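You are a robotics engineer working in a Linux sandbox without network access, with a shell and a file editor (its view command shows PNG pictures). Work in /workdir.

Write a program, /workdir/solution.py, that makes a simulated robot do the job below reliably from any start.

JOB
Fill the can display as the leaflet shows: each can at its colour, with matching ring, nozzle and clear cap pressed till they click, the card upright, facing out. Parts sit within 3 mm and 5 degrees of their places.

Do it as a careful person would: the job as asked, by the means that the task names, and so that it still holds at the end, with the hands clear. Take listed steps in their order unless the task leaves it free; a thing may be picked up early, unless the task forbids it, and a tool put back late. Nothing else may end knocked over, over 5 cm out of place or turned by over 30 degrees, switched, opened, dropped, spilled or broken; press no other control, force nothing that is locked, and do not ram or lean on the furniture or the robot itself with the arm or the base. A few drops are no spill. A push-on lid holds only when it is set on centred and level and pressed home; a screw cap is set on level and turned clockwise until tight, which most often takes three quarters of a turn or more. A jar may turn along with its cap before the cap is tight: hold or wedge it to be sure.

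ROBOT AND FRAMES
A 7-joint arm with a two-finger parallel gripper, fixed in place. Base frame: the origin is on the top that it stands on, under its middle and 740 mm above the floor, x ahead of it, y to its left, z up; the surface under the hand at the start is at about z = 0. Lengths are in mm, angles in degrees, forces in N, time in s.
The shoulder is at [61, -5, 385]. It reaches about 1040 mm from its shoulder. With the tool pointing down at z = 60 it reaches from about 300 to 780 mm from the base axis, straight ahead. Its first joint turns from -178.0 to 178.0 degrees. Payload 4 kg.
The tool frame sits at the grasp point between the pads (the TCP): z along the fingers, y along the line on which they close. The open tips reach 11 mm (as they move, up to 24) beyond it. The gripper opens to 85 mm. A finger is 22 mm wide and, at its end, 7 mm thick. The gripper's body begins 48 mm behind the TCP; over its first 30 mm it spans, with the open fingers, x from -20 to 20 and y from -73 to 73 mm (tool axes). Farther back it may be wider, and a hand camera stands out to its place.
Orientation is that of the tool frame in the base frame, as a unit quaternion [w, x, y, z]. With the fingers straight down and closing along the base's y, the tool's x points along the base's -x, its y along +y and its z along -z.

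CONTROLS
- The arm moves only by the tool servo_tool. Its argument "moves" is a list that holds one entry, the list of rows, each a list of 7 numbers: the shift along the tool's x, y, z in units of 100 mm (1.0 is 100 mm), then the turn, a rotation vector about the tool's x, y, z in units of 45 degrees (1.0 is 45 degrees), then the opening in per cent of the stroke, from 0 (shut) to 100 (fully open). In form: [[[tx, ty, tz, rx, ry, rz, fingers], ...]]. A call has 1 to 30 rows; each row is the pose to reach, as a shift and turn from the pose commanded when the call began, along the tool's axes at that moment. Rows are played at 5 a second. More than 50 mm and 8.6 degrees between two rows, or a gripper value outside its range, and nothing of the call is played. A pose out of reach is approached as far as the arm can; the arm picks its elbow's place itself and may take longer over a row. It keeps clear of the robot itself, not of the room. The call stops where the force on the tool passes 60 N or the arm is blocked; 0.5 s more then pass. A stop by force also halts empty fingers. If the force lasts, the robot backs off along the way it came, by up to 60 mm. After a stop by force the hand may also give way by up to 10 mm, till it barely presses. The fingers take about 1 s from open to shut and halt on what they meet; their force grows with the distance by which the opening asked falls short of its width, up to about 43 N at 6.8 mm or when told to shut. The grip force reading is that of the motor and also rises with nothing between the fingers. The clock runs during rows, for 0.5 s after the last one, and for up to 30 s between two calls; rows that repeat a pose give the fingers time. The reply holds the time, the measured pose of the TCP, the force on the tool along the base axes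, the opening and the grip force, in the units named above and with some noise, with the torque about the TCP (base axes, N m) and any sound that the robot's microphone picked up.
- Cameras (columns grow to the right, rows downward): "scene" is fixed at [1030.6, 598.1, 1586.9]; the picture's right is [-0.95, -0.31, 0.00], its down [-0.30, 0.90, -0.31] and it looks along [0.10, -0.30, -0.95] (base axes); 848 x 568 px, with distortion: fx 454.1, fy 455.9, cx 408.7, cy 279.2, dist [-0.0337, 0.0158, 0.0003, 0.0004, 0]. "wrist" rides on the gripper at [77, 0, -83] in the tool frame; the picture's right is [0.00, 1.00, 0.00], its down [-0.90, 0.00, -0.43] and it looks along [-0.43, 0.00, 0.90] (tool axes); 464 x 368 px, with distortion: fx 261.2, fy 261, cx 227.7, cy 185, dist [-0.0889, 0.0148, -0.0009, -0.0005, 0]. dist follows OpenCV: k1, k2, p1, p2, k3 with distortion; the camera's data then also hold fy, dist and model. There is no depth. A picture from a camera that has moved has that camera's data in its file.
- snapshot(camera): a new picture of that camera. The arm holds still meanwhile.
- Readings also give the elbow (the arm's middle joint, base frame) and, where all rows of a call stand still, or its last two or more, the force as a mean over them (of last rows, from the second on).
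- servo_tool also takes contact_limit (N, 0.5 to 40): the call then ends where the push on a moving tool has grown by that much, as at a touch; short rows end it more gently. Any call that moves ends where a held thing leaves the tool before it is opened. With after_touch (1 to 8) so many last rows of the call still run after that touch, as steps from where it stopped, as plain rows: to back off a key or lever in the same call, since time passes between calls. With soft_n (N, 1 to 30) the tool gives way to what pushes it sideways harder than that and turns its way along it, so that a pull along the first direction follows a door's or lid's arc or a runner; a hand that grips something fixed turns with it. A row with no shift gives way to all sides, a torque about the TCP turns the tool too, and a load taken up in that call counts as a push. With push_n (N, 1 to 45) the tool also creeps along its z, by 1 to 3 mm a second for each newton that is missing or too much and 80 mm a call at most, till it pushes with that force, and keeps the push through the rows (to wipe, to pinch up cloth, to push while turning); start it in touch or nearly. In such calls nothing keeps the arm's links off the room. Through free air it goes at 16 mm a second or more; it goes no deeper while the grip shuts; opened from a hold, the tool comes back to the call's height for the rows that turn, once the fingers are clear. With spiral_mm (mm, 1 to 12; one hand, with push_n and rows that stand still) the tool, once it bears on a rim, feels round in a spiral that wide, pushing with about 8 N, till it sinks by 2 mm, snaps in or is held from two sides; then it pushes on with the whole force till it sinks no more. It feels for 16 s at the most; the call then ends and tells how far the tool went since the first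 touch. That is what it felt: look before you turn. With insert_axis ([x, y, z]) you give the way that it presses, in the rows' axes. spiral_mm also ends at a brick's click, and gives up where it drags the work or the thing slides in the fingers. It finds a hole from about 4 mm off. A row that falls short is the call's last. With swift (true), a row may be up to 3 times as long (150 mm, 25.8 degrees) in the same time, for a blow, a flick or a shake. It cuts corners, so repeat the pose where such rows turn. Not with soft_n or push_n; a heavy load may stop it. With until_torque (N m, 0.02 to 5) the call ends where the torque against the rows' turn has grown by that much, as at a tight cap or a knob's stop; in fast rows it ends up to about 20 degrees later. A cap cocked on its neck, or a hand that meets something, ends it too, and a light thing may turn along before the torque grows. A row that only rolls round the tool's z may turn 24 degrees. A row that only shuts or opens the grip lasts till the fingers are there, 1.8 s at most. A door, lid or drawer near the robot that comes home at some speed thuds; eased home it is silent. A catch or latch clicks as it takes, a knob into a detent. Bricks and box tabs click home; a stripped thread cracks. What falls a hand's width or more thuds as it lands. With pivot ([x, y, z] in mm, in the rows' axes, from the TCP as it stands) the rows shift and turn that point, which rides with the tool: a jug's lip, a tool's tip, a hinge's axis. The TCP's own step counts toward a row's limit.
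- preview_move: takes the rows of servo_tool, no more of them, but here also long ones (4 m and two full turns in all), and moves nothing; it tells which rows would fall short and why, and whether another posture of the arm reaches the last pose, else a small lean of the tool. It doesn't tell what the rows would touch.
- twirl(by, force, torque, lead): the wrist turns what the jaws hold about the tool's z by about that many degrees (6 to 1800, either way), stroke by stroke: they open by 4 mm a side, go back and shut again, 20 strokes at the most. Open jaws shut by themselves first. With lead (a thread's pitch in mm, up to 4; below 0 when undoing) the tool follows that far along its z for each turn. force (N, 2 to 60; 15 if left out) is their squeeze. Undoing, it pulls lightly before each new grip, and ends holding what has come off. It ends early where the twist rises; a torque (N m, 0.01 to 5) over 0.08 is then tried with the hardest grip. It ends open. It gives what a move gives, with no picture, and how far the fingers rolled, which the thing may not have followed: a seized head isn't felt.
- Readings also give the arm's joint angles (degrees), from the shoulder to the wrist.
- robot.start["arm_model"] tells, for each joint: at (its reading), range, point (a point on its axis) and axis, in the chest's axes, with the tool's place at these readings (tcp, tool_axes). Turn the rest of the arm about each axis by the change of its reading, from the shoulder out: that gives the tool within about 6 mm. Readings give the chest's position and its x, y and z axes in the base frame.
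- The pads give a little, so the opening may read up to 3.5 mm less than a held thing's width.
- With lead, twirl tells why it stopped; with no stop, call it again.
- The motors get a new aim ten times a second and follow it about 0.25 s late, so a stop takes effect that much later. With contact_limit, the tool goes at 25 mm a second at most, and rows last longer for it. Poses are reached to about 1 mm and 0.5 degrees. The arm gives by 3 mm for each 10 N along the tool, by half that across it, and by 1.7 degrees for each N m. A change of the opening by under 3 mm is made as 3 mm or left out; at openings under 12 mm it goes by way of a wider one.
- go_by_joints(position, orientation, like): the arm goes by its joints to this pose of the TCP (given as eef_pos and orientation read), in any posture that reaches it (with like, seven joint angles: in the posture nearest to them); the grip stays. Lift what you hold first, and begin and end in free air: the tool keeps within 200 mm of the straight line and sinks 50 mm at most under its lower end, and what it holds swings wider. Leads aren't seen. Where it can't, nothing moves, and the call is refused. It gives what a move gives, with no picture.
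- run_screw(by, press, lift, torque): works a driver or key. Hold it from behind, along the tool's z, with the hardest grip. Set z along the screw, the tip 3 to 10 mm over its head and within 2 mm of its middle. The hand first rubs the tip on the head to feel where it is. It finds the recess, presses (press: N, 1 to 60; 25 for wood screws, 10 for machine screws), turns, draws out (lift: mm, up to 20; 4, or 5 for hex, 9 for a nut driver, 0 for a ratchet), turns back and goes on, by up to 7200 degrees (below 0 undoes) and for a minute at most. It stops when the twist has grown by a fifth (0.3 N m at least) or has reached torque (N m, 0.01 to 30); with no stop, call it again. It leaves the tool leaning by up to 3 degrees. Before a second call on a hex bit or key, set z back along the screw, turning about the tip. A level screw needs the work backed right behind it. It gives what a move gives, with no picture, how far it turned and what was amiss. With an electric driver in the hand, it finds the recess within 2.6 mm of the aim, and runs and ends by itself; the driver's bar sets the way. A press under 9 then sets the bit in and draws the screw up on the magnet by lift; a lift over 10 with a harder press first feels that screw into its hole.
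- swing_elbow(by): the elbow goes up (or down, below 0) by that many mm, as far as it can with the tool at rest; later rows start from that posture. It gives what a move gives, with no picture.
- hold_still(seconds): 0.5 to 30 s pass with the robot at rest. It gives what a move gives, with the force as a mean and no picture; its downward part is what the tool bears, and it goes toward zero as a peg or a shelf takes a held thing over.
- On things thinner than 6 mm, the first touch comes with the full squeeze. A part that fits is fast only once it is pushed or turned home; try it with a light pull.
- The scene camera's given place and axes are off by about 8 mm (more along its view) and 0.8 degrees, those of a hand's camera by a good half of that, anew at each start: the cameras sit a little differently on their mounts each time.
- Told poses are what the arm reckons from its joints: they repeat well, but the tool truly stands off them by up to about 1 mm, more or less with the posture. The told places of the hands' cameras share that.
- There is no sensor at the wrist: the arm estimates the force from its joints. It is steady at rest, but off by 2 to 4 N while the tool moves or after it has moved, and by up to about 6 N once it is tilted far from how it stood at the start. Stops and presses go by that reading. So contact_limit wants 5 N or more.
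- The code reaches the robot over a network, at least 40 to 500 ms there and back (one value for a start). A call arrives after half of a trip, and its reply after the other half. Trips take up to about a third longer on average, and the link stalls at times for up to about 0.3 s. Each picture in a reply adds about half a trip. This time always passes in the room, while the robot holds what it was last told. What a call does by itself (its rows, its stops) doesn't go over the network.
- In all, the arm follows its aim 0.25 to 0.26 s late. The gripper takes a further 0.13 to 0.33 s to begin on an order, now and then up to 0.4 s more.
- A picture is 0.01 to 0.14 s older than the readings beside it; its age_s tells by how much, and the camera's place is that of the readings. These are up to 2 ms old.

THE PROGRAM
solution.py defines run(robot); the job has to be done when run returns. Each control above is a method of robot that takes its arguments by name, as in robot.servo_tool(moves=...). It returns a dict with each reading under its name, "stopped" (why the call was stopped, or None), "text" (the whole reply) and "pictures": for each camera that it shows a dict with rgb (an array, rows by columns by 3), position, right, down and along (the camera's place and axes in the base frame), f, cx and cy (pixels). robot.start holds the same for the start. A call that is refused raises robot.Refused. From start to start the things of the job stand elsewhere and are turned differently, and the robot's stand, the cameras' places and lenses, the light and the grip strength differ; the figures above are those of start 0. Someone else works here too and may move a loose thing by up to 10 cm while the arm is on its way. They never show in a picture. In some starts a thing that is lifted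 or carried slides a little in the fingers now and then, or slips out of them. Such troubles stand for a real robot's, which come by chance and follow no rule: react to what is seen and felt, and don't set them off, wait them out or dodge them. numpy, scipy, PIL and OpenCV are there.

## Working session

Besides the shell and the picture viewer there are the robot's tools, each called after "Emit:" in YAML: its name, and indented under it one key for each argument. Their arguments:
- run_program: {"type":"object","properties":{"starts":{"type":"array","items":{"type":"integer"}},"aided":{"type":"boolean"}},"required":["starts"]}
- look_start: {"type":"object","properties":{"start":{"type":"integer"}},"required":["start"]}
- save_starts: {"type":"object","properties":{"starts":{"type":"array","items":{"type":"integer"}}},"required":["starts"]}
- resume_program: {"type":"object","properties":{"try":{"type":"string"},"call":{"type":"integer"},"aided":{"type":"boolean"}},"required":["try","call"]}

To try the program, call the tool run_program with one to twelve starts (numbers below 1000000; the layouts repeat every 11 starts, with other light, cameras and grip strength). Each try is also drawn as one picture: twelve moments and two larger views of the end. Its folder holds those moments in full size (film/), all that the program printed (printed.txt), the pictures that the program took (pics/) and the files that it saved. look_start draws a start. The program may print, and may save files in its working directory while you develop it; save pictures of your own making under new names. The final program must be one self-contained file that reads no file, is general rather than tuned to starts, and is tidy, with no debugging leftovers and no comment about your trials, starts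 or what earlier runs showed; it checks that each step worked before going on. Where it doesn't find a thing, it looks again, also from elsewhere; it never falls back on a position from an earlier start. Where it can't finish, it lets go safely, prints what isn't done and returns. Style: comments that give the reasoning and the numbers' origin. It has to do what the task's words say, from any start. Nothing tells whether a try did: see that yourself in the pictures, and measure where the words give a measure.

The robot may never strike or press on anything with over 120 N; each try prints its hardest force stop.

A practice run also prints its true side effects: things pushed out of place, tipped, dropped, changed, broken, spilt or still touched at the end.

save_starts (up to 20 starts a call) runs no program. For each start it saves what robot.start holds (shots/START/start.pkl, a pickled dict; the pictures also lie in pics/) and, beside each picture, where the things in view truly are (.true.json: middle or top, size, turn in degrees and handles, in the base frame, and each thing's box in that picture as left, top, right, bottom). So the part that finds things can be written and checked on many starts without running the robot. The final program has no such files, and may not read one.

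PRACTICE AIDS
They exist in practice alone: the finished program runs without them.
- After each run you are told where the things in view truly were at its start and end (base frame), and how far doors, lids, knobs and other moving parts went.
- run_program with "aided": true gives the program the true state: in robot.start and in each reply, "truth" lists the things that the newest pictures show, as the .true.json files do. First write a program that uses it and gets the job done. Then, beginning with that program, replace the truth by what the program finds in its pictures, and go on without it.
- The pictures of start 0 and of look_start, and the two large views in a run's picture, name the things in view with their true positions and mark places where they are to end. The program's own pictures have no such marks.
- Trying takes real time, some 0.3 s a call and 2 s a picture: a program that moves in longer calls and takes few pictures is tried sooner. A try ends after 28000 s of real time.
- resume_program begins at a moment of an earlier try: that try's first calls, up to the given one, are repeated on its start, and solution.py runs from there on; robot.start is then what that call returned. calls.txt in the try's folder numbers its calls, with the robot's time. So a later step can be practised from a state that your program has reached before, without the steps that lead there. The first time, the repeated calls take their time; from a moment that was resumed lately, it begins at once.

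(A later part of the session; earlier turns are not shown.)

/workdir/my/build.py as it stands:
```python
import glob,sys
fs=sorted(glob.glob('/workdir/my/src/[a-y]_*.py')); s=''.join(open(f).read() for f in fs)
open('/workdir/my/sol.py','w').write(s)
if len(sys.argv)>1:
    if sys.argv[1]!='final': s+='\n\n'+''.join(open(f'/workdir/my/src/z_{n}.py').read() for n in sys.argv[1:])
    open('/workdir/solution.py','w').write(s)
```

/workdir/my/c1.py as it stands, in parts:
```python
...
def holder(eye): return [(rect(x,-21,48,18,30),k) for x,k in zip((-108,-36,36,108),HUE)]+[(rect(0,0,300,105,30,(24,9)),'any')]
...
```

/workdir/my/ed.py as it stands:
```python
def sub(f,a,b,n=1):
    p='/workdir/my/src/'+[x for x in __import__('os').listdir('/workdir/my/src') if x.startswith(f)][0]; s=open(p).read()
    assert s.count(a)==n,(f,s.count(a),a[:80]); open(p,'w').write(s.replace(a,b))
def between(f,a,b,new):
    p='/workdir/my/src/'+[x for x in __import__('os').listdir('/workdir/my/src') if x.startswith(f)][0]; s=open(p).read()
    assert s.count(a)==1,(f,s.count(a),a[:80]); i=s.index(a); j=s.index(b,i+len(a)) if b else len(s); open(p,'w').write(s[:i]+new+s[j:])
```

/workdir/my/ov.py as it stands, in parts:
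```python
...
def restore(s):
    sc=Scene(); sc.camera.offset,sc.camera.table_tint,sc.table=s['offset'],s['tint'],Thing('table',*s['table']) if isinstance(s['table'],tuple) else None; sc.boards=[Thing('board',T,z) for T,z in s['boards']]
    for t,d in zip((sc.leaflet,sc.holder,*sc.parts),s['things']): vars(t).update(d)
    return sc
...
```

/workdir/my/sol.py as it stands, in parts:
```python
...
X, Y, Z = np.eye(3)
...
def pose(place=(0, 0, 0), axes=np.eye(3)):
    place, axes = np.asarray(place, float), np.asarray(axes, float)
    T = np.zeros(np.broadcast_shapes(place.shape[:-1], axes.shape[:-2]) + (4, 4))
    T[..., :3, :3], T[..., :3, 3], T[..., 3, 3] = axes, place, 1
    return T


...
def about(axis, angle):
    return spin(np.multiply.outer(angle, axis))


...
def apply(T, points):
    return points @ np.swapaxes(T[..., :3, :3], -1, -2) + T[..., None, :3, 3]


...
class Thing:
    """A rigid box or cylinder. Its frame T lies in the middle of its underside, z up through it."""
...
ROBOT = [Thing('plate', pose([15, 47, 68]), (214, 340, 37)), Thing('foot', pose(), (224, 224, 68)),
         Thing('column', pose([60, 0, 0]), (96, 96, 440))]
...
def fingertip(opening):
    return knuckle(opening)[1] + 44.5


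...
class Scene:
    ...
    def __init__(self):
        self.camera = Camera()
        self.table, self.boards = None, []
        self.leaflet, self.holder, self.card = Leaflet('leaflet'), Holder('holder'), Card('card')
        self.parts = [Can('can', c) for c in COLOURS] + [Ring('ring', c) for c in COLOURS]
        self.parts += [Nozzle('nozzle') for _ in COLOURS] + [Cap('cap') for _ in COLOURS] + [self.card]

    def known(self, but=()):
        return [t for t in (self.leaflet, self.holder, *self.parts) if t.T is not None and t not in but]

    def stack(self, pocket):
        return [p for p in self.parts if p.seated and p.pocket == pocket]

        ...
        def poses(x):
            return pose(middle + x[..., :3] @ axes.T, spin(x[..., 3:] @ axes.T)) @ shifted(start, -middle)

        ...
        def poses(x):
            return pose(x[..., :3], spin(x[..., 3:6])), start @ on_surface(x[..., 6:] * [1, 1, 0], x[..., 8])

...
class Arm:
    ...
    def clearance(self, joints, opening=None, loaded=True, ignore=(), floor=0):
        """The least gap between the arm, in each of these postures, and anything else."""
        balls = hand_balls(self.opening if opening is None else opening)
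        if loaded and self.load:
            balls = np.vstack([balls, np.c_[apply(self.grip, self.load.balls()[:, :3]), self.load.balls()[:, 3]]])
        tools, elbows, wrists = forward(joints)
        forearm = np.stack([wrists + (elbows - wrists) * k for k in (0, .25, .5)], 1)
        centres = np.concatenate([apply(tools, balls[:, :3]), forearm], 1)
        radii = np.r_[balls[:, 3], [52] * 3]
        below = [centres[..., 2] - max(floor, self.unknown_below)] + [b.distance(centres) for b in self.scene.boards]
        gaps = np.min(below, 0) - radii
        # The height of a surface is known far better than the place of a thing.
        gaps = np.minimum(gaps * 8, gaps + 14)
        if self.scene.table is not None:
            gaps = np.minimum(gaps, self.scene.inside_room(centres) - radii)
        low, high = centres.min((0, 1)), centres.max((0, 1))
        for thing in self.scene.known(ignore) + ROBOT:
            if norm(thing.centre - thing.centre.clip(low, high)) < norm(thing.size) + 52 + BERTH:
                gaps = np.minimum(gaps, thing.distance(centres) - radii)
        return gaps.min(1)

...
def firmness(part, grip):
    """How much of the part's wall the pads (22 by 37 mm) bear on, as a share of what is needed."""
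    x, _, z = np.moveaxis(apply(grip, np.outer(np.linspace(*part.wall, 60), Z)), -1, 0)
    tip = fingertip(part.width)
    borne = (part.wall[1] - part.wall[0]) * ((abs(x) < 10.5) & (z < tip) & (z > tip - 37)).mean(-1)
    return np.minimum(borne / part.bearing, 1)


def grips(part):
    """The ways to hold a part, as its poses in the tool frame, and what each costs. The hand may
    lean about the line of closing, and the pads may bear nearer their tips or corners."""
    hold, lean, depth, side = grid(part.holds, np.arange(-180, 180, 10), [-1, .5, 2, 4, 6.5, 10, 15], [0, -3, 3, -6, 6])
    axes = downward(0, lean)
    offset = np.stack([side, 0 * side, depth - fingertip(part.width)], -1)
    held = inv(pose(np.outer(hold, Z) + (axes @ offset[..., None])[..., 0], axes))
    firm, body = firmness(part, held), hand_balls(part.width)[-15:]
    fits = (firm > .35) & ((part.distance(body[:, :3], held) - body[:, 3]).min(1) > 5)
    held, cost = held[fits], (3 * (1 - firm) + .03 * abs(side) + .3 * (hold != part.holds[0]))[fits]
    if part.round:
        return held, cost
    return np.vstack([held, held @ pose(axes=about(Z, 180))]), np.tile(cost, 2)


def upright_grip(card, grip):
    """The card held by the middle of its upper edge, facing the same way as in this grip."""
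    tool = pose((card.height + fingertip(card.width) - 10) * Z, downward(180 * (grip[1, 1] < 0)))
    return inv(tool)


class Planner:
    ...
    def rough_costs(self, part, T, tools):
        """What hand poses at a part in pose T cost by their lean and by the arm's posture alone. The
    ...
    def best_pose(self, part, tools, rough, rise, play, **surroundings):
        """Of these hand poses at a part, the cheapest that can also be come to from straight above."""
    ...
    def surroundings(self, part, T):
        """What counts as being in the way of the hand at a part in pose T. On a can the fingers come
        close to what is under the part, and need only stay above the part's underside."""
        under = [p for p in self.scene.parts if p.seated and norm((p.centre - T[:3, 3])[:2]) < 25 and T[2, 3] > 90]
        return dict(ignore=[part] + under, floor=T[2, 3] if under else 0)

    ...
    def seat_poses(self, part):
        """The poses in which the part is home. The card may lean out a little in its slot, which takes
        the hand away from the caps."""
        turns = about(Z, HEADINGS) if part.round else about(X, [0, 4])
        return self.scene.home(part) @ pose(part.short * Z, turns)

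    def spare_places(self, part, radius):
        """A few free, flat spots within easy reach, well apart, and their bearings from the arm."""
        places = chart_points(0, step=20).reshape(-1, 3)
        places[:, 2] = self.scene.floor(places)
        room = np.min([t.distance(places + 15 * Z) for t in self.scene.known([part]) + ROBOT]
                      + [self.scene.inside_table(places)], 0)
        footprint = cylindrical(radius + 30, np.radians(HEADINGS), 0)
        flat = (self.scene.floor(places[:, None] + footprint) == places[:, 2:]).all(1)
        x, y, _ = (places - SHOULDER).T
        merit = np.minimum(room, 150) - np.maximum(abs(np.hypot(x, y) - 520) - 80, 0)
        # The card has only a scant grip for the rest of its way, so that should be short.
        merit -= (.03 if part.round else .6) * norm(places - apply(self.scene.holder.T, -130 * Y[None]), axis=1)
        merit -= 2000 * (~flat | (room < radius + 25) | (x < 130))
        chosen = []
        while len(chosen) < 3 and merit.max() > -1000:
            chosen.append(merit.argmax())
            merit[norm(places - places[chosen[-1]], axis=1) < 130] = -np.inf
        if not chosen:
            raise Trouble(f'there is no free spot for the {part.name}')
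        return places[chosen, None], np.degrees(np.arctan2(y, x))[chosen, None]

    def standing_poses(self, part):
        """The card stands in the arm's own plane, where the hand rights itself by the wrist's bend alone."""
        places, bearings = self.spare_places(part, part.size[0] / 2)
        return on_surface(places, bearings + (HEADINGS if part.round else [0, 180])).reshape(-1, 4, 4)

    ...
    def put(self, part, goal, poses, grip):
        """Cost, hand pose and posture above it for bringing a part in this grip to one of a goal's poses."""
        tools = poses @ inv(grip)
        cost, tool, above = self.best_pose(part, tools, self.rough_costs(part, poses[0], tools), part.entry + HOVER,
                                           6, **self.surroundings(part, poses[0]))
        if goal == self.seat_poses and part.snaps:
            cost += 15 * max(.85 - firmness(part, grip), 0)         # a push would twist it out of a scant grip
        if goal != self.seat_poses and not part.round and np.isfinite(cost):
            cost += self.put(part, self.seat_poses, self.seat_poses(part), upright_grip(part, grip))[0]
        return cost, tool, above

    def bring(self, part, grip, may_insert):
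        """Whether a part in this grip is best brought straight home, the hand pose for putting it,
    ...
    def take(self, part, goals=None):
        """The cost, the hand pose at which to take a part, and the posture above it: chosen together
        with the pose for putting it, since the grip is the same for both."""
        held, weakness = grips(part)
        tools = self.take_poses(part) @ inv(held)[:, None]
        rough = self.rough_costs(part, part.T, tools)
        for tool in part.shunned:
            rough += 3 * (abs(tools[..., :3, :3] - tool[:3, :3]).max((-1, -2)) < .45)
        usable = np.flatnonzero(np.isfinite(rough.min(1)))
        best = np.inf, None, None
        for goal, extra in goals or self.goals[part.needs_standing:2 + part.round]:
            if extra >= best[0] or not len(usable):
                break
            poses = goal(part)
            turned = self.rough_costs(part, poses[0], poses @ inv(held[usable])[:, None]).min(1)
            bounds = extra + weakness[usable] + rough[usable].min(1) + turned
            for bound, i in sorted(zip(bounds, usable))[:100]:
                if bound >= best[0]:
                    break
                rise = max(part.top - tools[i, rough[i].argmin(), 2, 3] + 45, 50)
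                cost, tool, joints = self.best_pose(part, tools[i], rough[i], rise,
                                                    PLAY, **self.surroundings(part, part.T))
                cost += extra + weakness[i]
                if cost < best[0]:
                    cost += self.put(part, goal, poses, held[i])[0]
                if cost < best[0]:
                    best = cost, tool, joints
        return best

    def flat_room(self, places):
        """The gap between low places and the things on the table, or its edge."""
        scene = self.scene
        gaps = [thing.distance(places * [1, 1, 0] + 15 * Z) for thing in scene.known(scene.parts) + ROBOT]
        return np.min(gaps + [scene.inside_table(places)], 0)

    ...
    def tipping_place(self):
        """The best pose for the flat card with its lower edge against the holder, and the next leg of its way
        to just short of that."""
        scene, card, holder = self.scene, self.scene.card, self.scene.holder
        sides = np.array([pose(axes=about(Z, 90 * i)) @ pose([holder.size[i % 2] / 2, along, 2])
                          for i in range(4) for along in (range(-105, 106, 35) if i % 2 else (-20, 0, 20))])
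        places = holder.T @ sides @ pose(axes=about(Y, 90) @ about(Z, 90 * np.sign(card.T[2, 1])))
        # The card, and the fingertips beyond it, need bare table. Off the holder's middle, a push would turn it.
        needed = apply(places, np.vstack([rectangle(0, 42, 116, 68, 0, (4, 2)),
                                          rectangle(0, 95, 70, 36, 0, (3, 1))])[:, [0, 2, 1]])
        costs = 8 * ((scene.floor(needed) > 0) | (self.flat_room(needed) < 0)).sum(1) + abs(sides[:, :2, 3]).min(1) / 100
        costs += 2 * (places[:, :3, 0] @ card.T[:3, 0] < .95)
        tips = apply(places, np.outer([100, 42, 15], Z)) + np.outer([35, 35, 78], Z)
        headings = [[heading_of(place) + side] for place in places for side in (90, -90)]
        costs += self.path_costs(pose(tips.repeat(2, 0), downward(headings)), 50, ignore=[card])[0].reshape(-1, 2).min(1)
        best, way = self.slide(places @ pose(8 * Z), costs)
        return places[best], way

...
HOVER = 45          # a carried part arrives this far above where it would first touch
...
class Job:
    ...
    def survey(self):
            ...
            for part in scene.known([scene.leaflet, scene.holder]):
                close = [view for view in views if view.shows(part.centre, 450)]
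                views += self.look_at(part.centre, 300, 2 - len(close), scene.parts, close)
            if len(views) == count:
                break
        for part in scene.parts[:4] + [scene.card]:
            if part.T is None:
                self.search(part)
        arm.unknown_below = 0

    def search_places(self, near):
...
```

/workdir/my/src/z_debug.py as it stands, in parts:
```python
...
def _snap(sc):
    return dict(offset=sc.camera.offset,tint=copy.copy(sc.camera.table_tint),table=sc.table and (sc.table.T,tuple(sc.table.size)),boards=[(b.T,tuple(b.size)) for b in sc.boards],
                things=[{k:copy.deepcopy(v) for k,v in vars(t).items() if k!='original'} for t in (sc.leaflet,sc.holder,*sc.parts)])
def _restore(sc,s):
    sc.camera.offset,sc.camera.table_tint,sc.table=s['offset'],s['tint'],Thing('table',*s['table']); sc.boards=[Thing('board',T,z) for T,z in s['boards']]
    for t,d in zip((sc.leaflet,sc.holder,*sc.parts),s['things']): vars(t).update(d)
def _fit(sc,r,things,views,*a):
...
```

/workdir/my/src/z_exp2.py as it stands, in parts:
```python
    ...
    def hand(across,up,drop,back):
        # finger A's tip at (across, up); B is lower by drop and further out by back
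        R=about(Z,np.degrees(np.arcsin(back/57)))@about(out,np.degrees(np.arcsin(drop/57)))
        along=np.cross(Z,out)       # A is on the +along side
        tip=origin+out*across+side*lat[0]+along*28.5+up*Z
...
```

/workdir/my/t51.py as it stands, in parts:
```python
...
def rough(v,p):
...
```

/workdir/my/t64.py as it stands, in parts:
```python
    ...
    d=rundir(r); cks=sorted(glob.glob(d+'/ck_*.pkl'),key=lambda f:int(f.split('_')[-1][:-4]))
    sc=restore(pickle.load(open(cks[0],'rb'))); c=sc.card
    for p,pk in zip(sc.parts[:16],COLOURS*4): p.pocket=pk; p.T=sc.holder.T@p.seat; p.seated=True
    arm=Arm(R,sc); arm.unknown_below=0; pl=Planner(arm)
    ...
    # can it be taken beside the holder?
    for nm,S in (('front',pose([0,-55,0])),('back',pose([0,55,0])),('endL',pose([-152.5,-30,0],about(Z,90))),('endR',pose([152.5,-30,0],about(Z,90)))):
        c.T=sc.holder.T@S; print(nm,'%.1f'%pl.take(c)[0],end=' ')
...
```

```bash
cd /workdir/my; cat > e29.py <<'EOF'
from ed import *
sub('e_','''        self.table, self.boards = None, []
''','''        self.table, self.boards, self.fixtures = None, [], list(ROBOT)
''')
sub('e_','''    def stack(self, pocket):''','''    def obstacles(self, but=()):
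        return self.known(but) + self.fixtures

    def stack(self, pocket):''')
sub('f_','self.scene.known(ignore) + ROBOT','self.scene.obstacles(ignore)')
sub('g_','self.scene.known([part]) + ROBOT','self.scene.obstacles([part])')
sub('g_','scene.known(scene.parts) + ROBOT','scene.obstacles(scene.parts)')
sub('h_','''        arm.unknown_below = 0
''','''        scene.fixtures.append(Thing("card's stand", scene.card.T, (100, 26, 18)))
        arm.unknown_below = 0
''')
sub('g_','fingertip(card.width) - 10) * Z','fingertip(card.width) - 14) * Z')
between('g_','''        cost, tool, above = self.best_pose(part, tools, self.rough_costs(part, poses[0], tools)''','''        return cost, tool, above
''','''        rough, firm = self.rough_costs(part, poses[0], tools), firmness(part, grip)
        if goal == self.seat_poses:
            # A push would twist a part out of a scant grip. A deep grip of the card brings the hand too near the caps.
            rough += 15 * max(.85 - firm, 0) * part.snaps + 30 * (firm > .6 and not part.round)
        elif not part.round:
            rough += self.put(part, self.seat_poses, self.seat_poses(part), upright_grip(part, grip))[0]
            rough += self.from_front(poses[:, :3, 3]) / 100
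''')
sub('g_','''        return cost, tool, above

    def bring''','''        return self.best_pose(part, tools, rough, part.entry + HOVER, 6, **self.surroundings(part, poses[0]))

    def bring''')
sub('g_','''norm(places - apply(self.scene.holder.T, -130 * Y[None]), axis=1)''','self.from_front(places)')
sub('g_','''    def spare_places(''','''    def from_front(self, places):
        return norm(places - apply(self.scene.holder.T, -130 * Y[None]), axis=1)

    def spare_places(''')
sub('z_debug','return dict(offset=','return dict(stand=[(f.T,tuple(f.size)) for f in sc.fixtures[3:]],offset=')
sub('z_debug','''def _restore(sc,s):
''','''def _restore(sc,s):
    sc.fixtures+=[Thing('stand',*f) for f in s.get('stand',[])]
''')
EOF
python e29.py; python build.py debug; sed -i "s/    for t,d in zip((sc.leaflet,sc.holder,\*sc.parts),s\['things'\]): vars(t).update(d)/&\n    sc.fixtures+=[Thing('stand',*f) for f in s.get('stand',[])]/" ov.py
python - <<'EOF'
s=open('/workdir/my/t64.py').read()
s=s.replace("c=sc.card\n","c=sc.card; sc.fixtures.append(Thing('s',c.T,(100,26,18)))\n")
s=s.replace("(('front',pose([0,-55,0])),('back',pose([0,55,0])),('endL',pose([-152.5,-30,0],about(Z,90))),('endR',pose([152.5,-30,0],about(Z,90))))","[('b%d'%a,pose([a,55,0])) for a in (-135,-125,-115,115,125,135)]")
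open('/workdir/my/t64.py','w').write(s)
EOF
python t64.py
```

```text
020_start33 cost 9.1 lean 0 depth 26 False 1.3s | b-135 inf b-125 inf b-115 inf b115 inf b125 inf b135 12.0 
020_start35 cost 13.1 lean 40 depth 26 False 0.9s | b-135 12.5 b-125 inf b-115 inf b115 inf b125 inf b135 inf 
020_start36 cost 9.3 lean 0 depth 26 False 1.3s | b-135 12.1 b-125 inf b-115 inf b115 inf b125 inf b135 inf 
020_start37 cost 8.6 lean 20 depth 26 False 1.3s | b-135 10.8 b-125 inf b-115 inf b115 inf b125 inf b135 11.4 
020_start38 cost 12.2 lean 30 depth 24 False 0.9s | b-135 inf b-125 inf b-115 inf b115 inf b125 inf b135 inf 
020_start39 cost 9.2 lean 0 depth 26 False 1.3s | b-135 12.4 b-125 inf b-115 inf b115 inf b125 inf b135 inf 
020_start40 cost 10.8 lean 10 depth 26 False 1.3s | b-135 inf b-125 inf b-115 inf b115 inf b125 inf b135 13.0 
020_start41 cost 10.0 lean 20 depth 26 False 1.3s | b-135 inf b-125 inf b-115 inf b115 inf b125 inf b135 13.4 
020_start42 cost 10.2 lean 30 depth 24 False 1.2s | b-135 inf b-125 inf b-115 inf b115 inf b125 inf b135 14.4 
020_start43 cost 8.0 lean 0 depth 26 False 1.3s | b-135 10.5 b-125 inf b-115 inf b115 inf b125 inf b135 inf 
```

View /workdir/my/a.png

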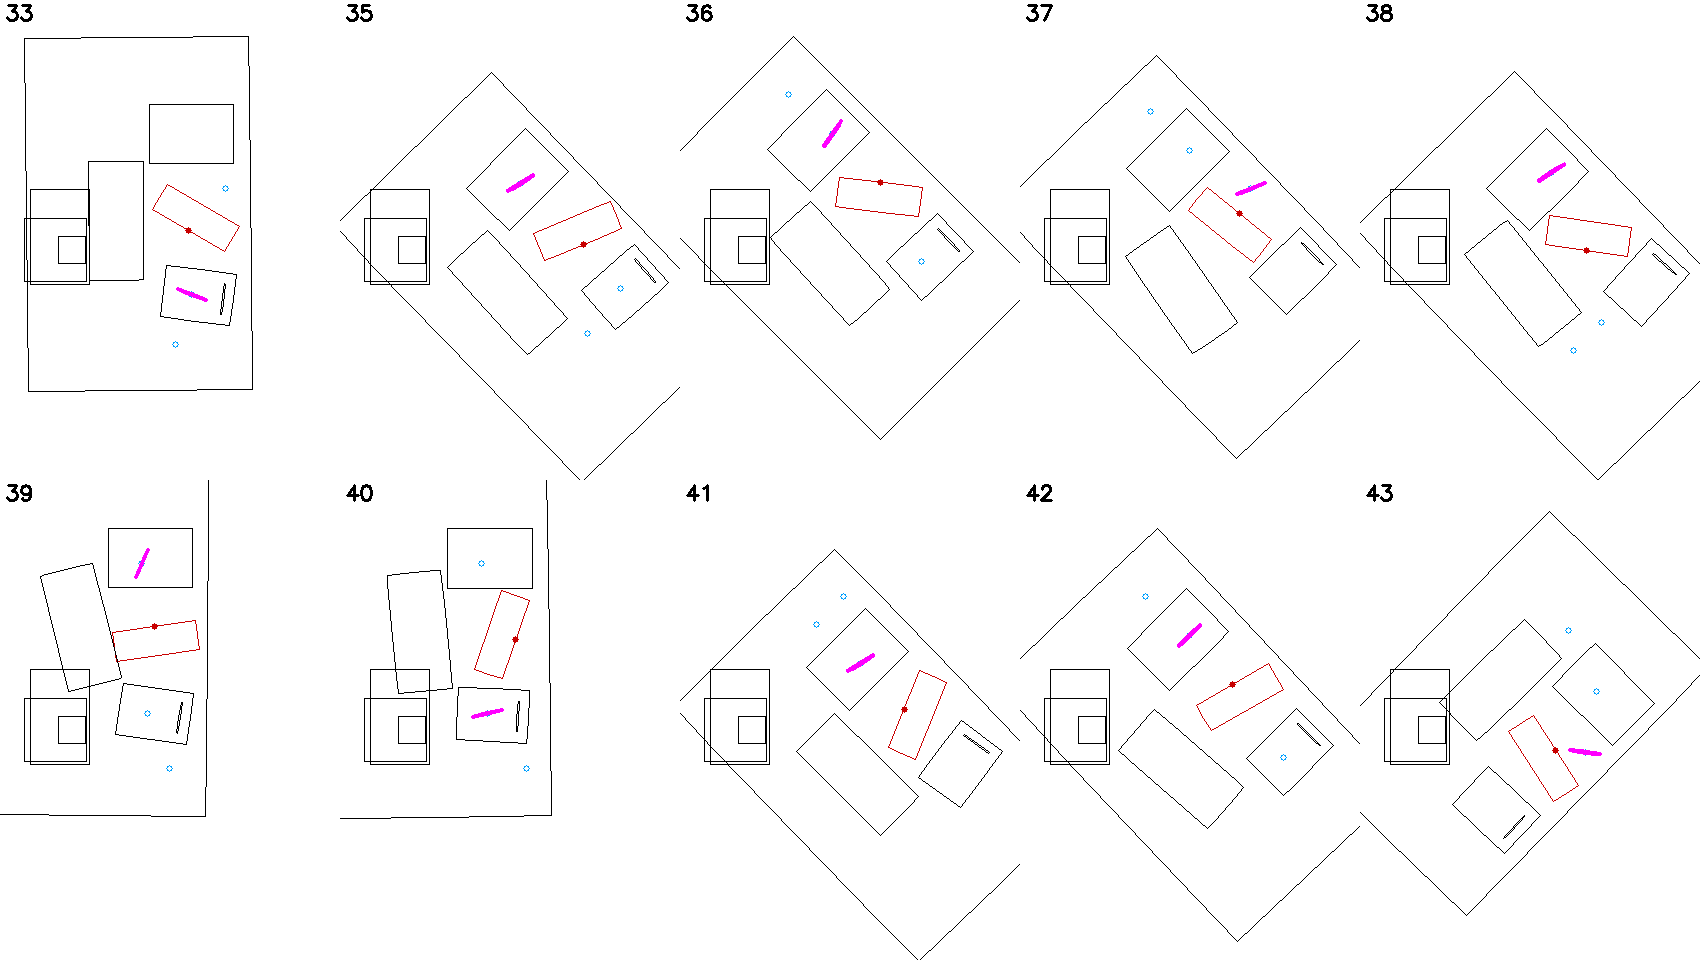

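```bash
cd /workdir/my; cat > e30.py <<'EOF'
from ed import *
between('g_','''        rough, firm = self.rough_costs(part, poses[0], tools), firmness(part, grip)''','''            rough += self.put(part, self.seat_poses, self.seat_poses(part), upright''','''        rough = self.rough_costs(part, poses[0], tools)
        if goal == self.seat_poses:
            rough += unfitness(part, grip)
        elif not part.round:
''')
sub('g_','''def grips(part):''','''def unfitness(part, grip):
    """The cost of bringing a part home in a grip. A push would twist it out of a scant one, and a deep
    grip of the card brings the hand too near the caps."""
    firm = firmness(part, grip)
    return 15 * np.maximum(.85 - firm, 0) * part.snaps + 30 * (firm > .6) * (not part.round)


def grips(part):''')
sub('g_','''            bounds = extra + weakness[usable] + rough[usable].min(1) + turned
''','''            turned += unfitness(part, held[usable]) * (goal == self.seat_poses)
            bounds = extra + weakness[usable] + rough[usable].min(1) + turned
''')
sub('g_','self.spare_places(part, part.size[0] / 2)','self.spare_places(part, min(part.size[0] / 2, 40))')
sub('g_','''        sides = np.array([pose(axes=about(Z, 90 * i)) @ pose([holder.size[i % 2] / 2, along, 2])
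                          for i in range(4) for along in (range(-105, 106, 35) if i % 2 else (-20, 0, 20))])
''','''        # The holder's sides, anticlockwise from its blue end: only at these places do the cans leave room for the hand.
        sides = np.array([pose(axes=about(Z, 90 * i)) @ pose([holder.size[i % 2] / 2, along, 2])
                          for i, alongs in enumerate([[-25], [], [25], range(-105, 106, 35)]) for along in alongs])
''')
EOF
python e30.py; python build.py debug; sed -i "s/for a in (-135,-125,-115,115,125,135)/for a in ()/" t64.py; python t64.py; python t61.py
```

```text
020_start33 cost 4.3 lean 0 depth 13 True 0.4s | 
020_start35 cost 11.7 lean 40 depth 26 False 0.9s | 
020_start36 cost 4.2 lean 0 depth 13 True 0.5s | 
020_start37 cost 8.3 lean 20 depth 26 False 1.3s | 
020_start38 cost 9.0 lean 30 depth 24 False 0.9s | 
020_start39 cost 4.5 lean 0 depth 13 True 0.5s | 
020_start40 cost 4.5 lean 0 depth 13 True 0.4s | 
020_start41 cost 9.0 lean 20 depth 26 False 1.3s | 
020_start42 cost 8.6 lean 30 depth 24 False 1.2s | 
020_start43 cost 4.4 lean 0 depth 13 True 0.5s | 
020_start33 [4, 3, 4, -1, -1, 3, 3] 1.820368766784668
020_start34 none
020_start35 [3, 1, -1, 3, 3, 3, -1] 0.13577890396118164
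020_start36 [2, -1, -1, -1, -1, -1, -1] 0.10909414291381836
020_start37 [3, 3, 2, 4, 5, 3, -1] 0.09015035629272461
020_start38 [3, 3, 4, -1, -1, 3, -1] 0.11973047256469727
020_start39 [4, -1, 2, -1, -1, -1, -1] 0.14918828010559082
020_start40 [-1, 4, 4, 4, -1, 2, -1] 0.10876154899597168
020_start41 [-1, -1, 3, 3, -1, -1, -1] 0.08484029769897461
020_start42 [2, 3, 3, -1, -1, -1, 3] 1.648890495300293
020_start43 [-1, -1, -1, -1, 3, -1, 3] 1.6026225090026855
```

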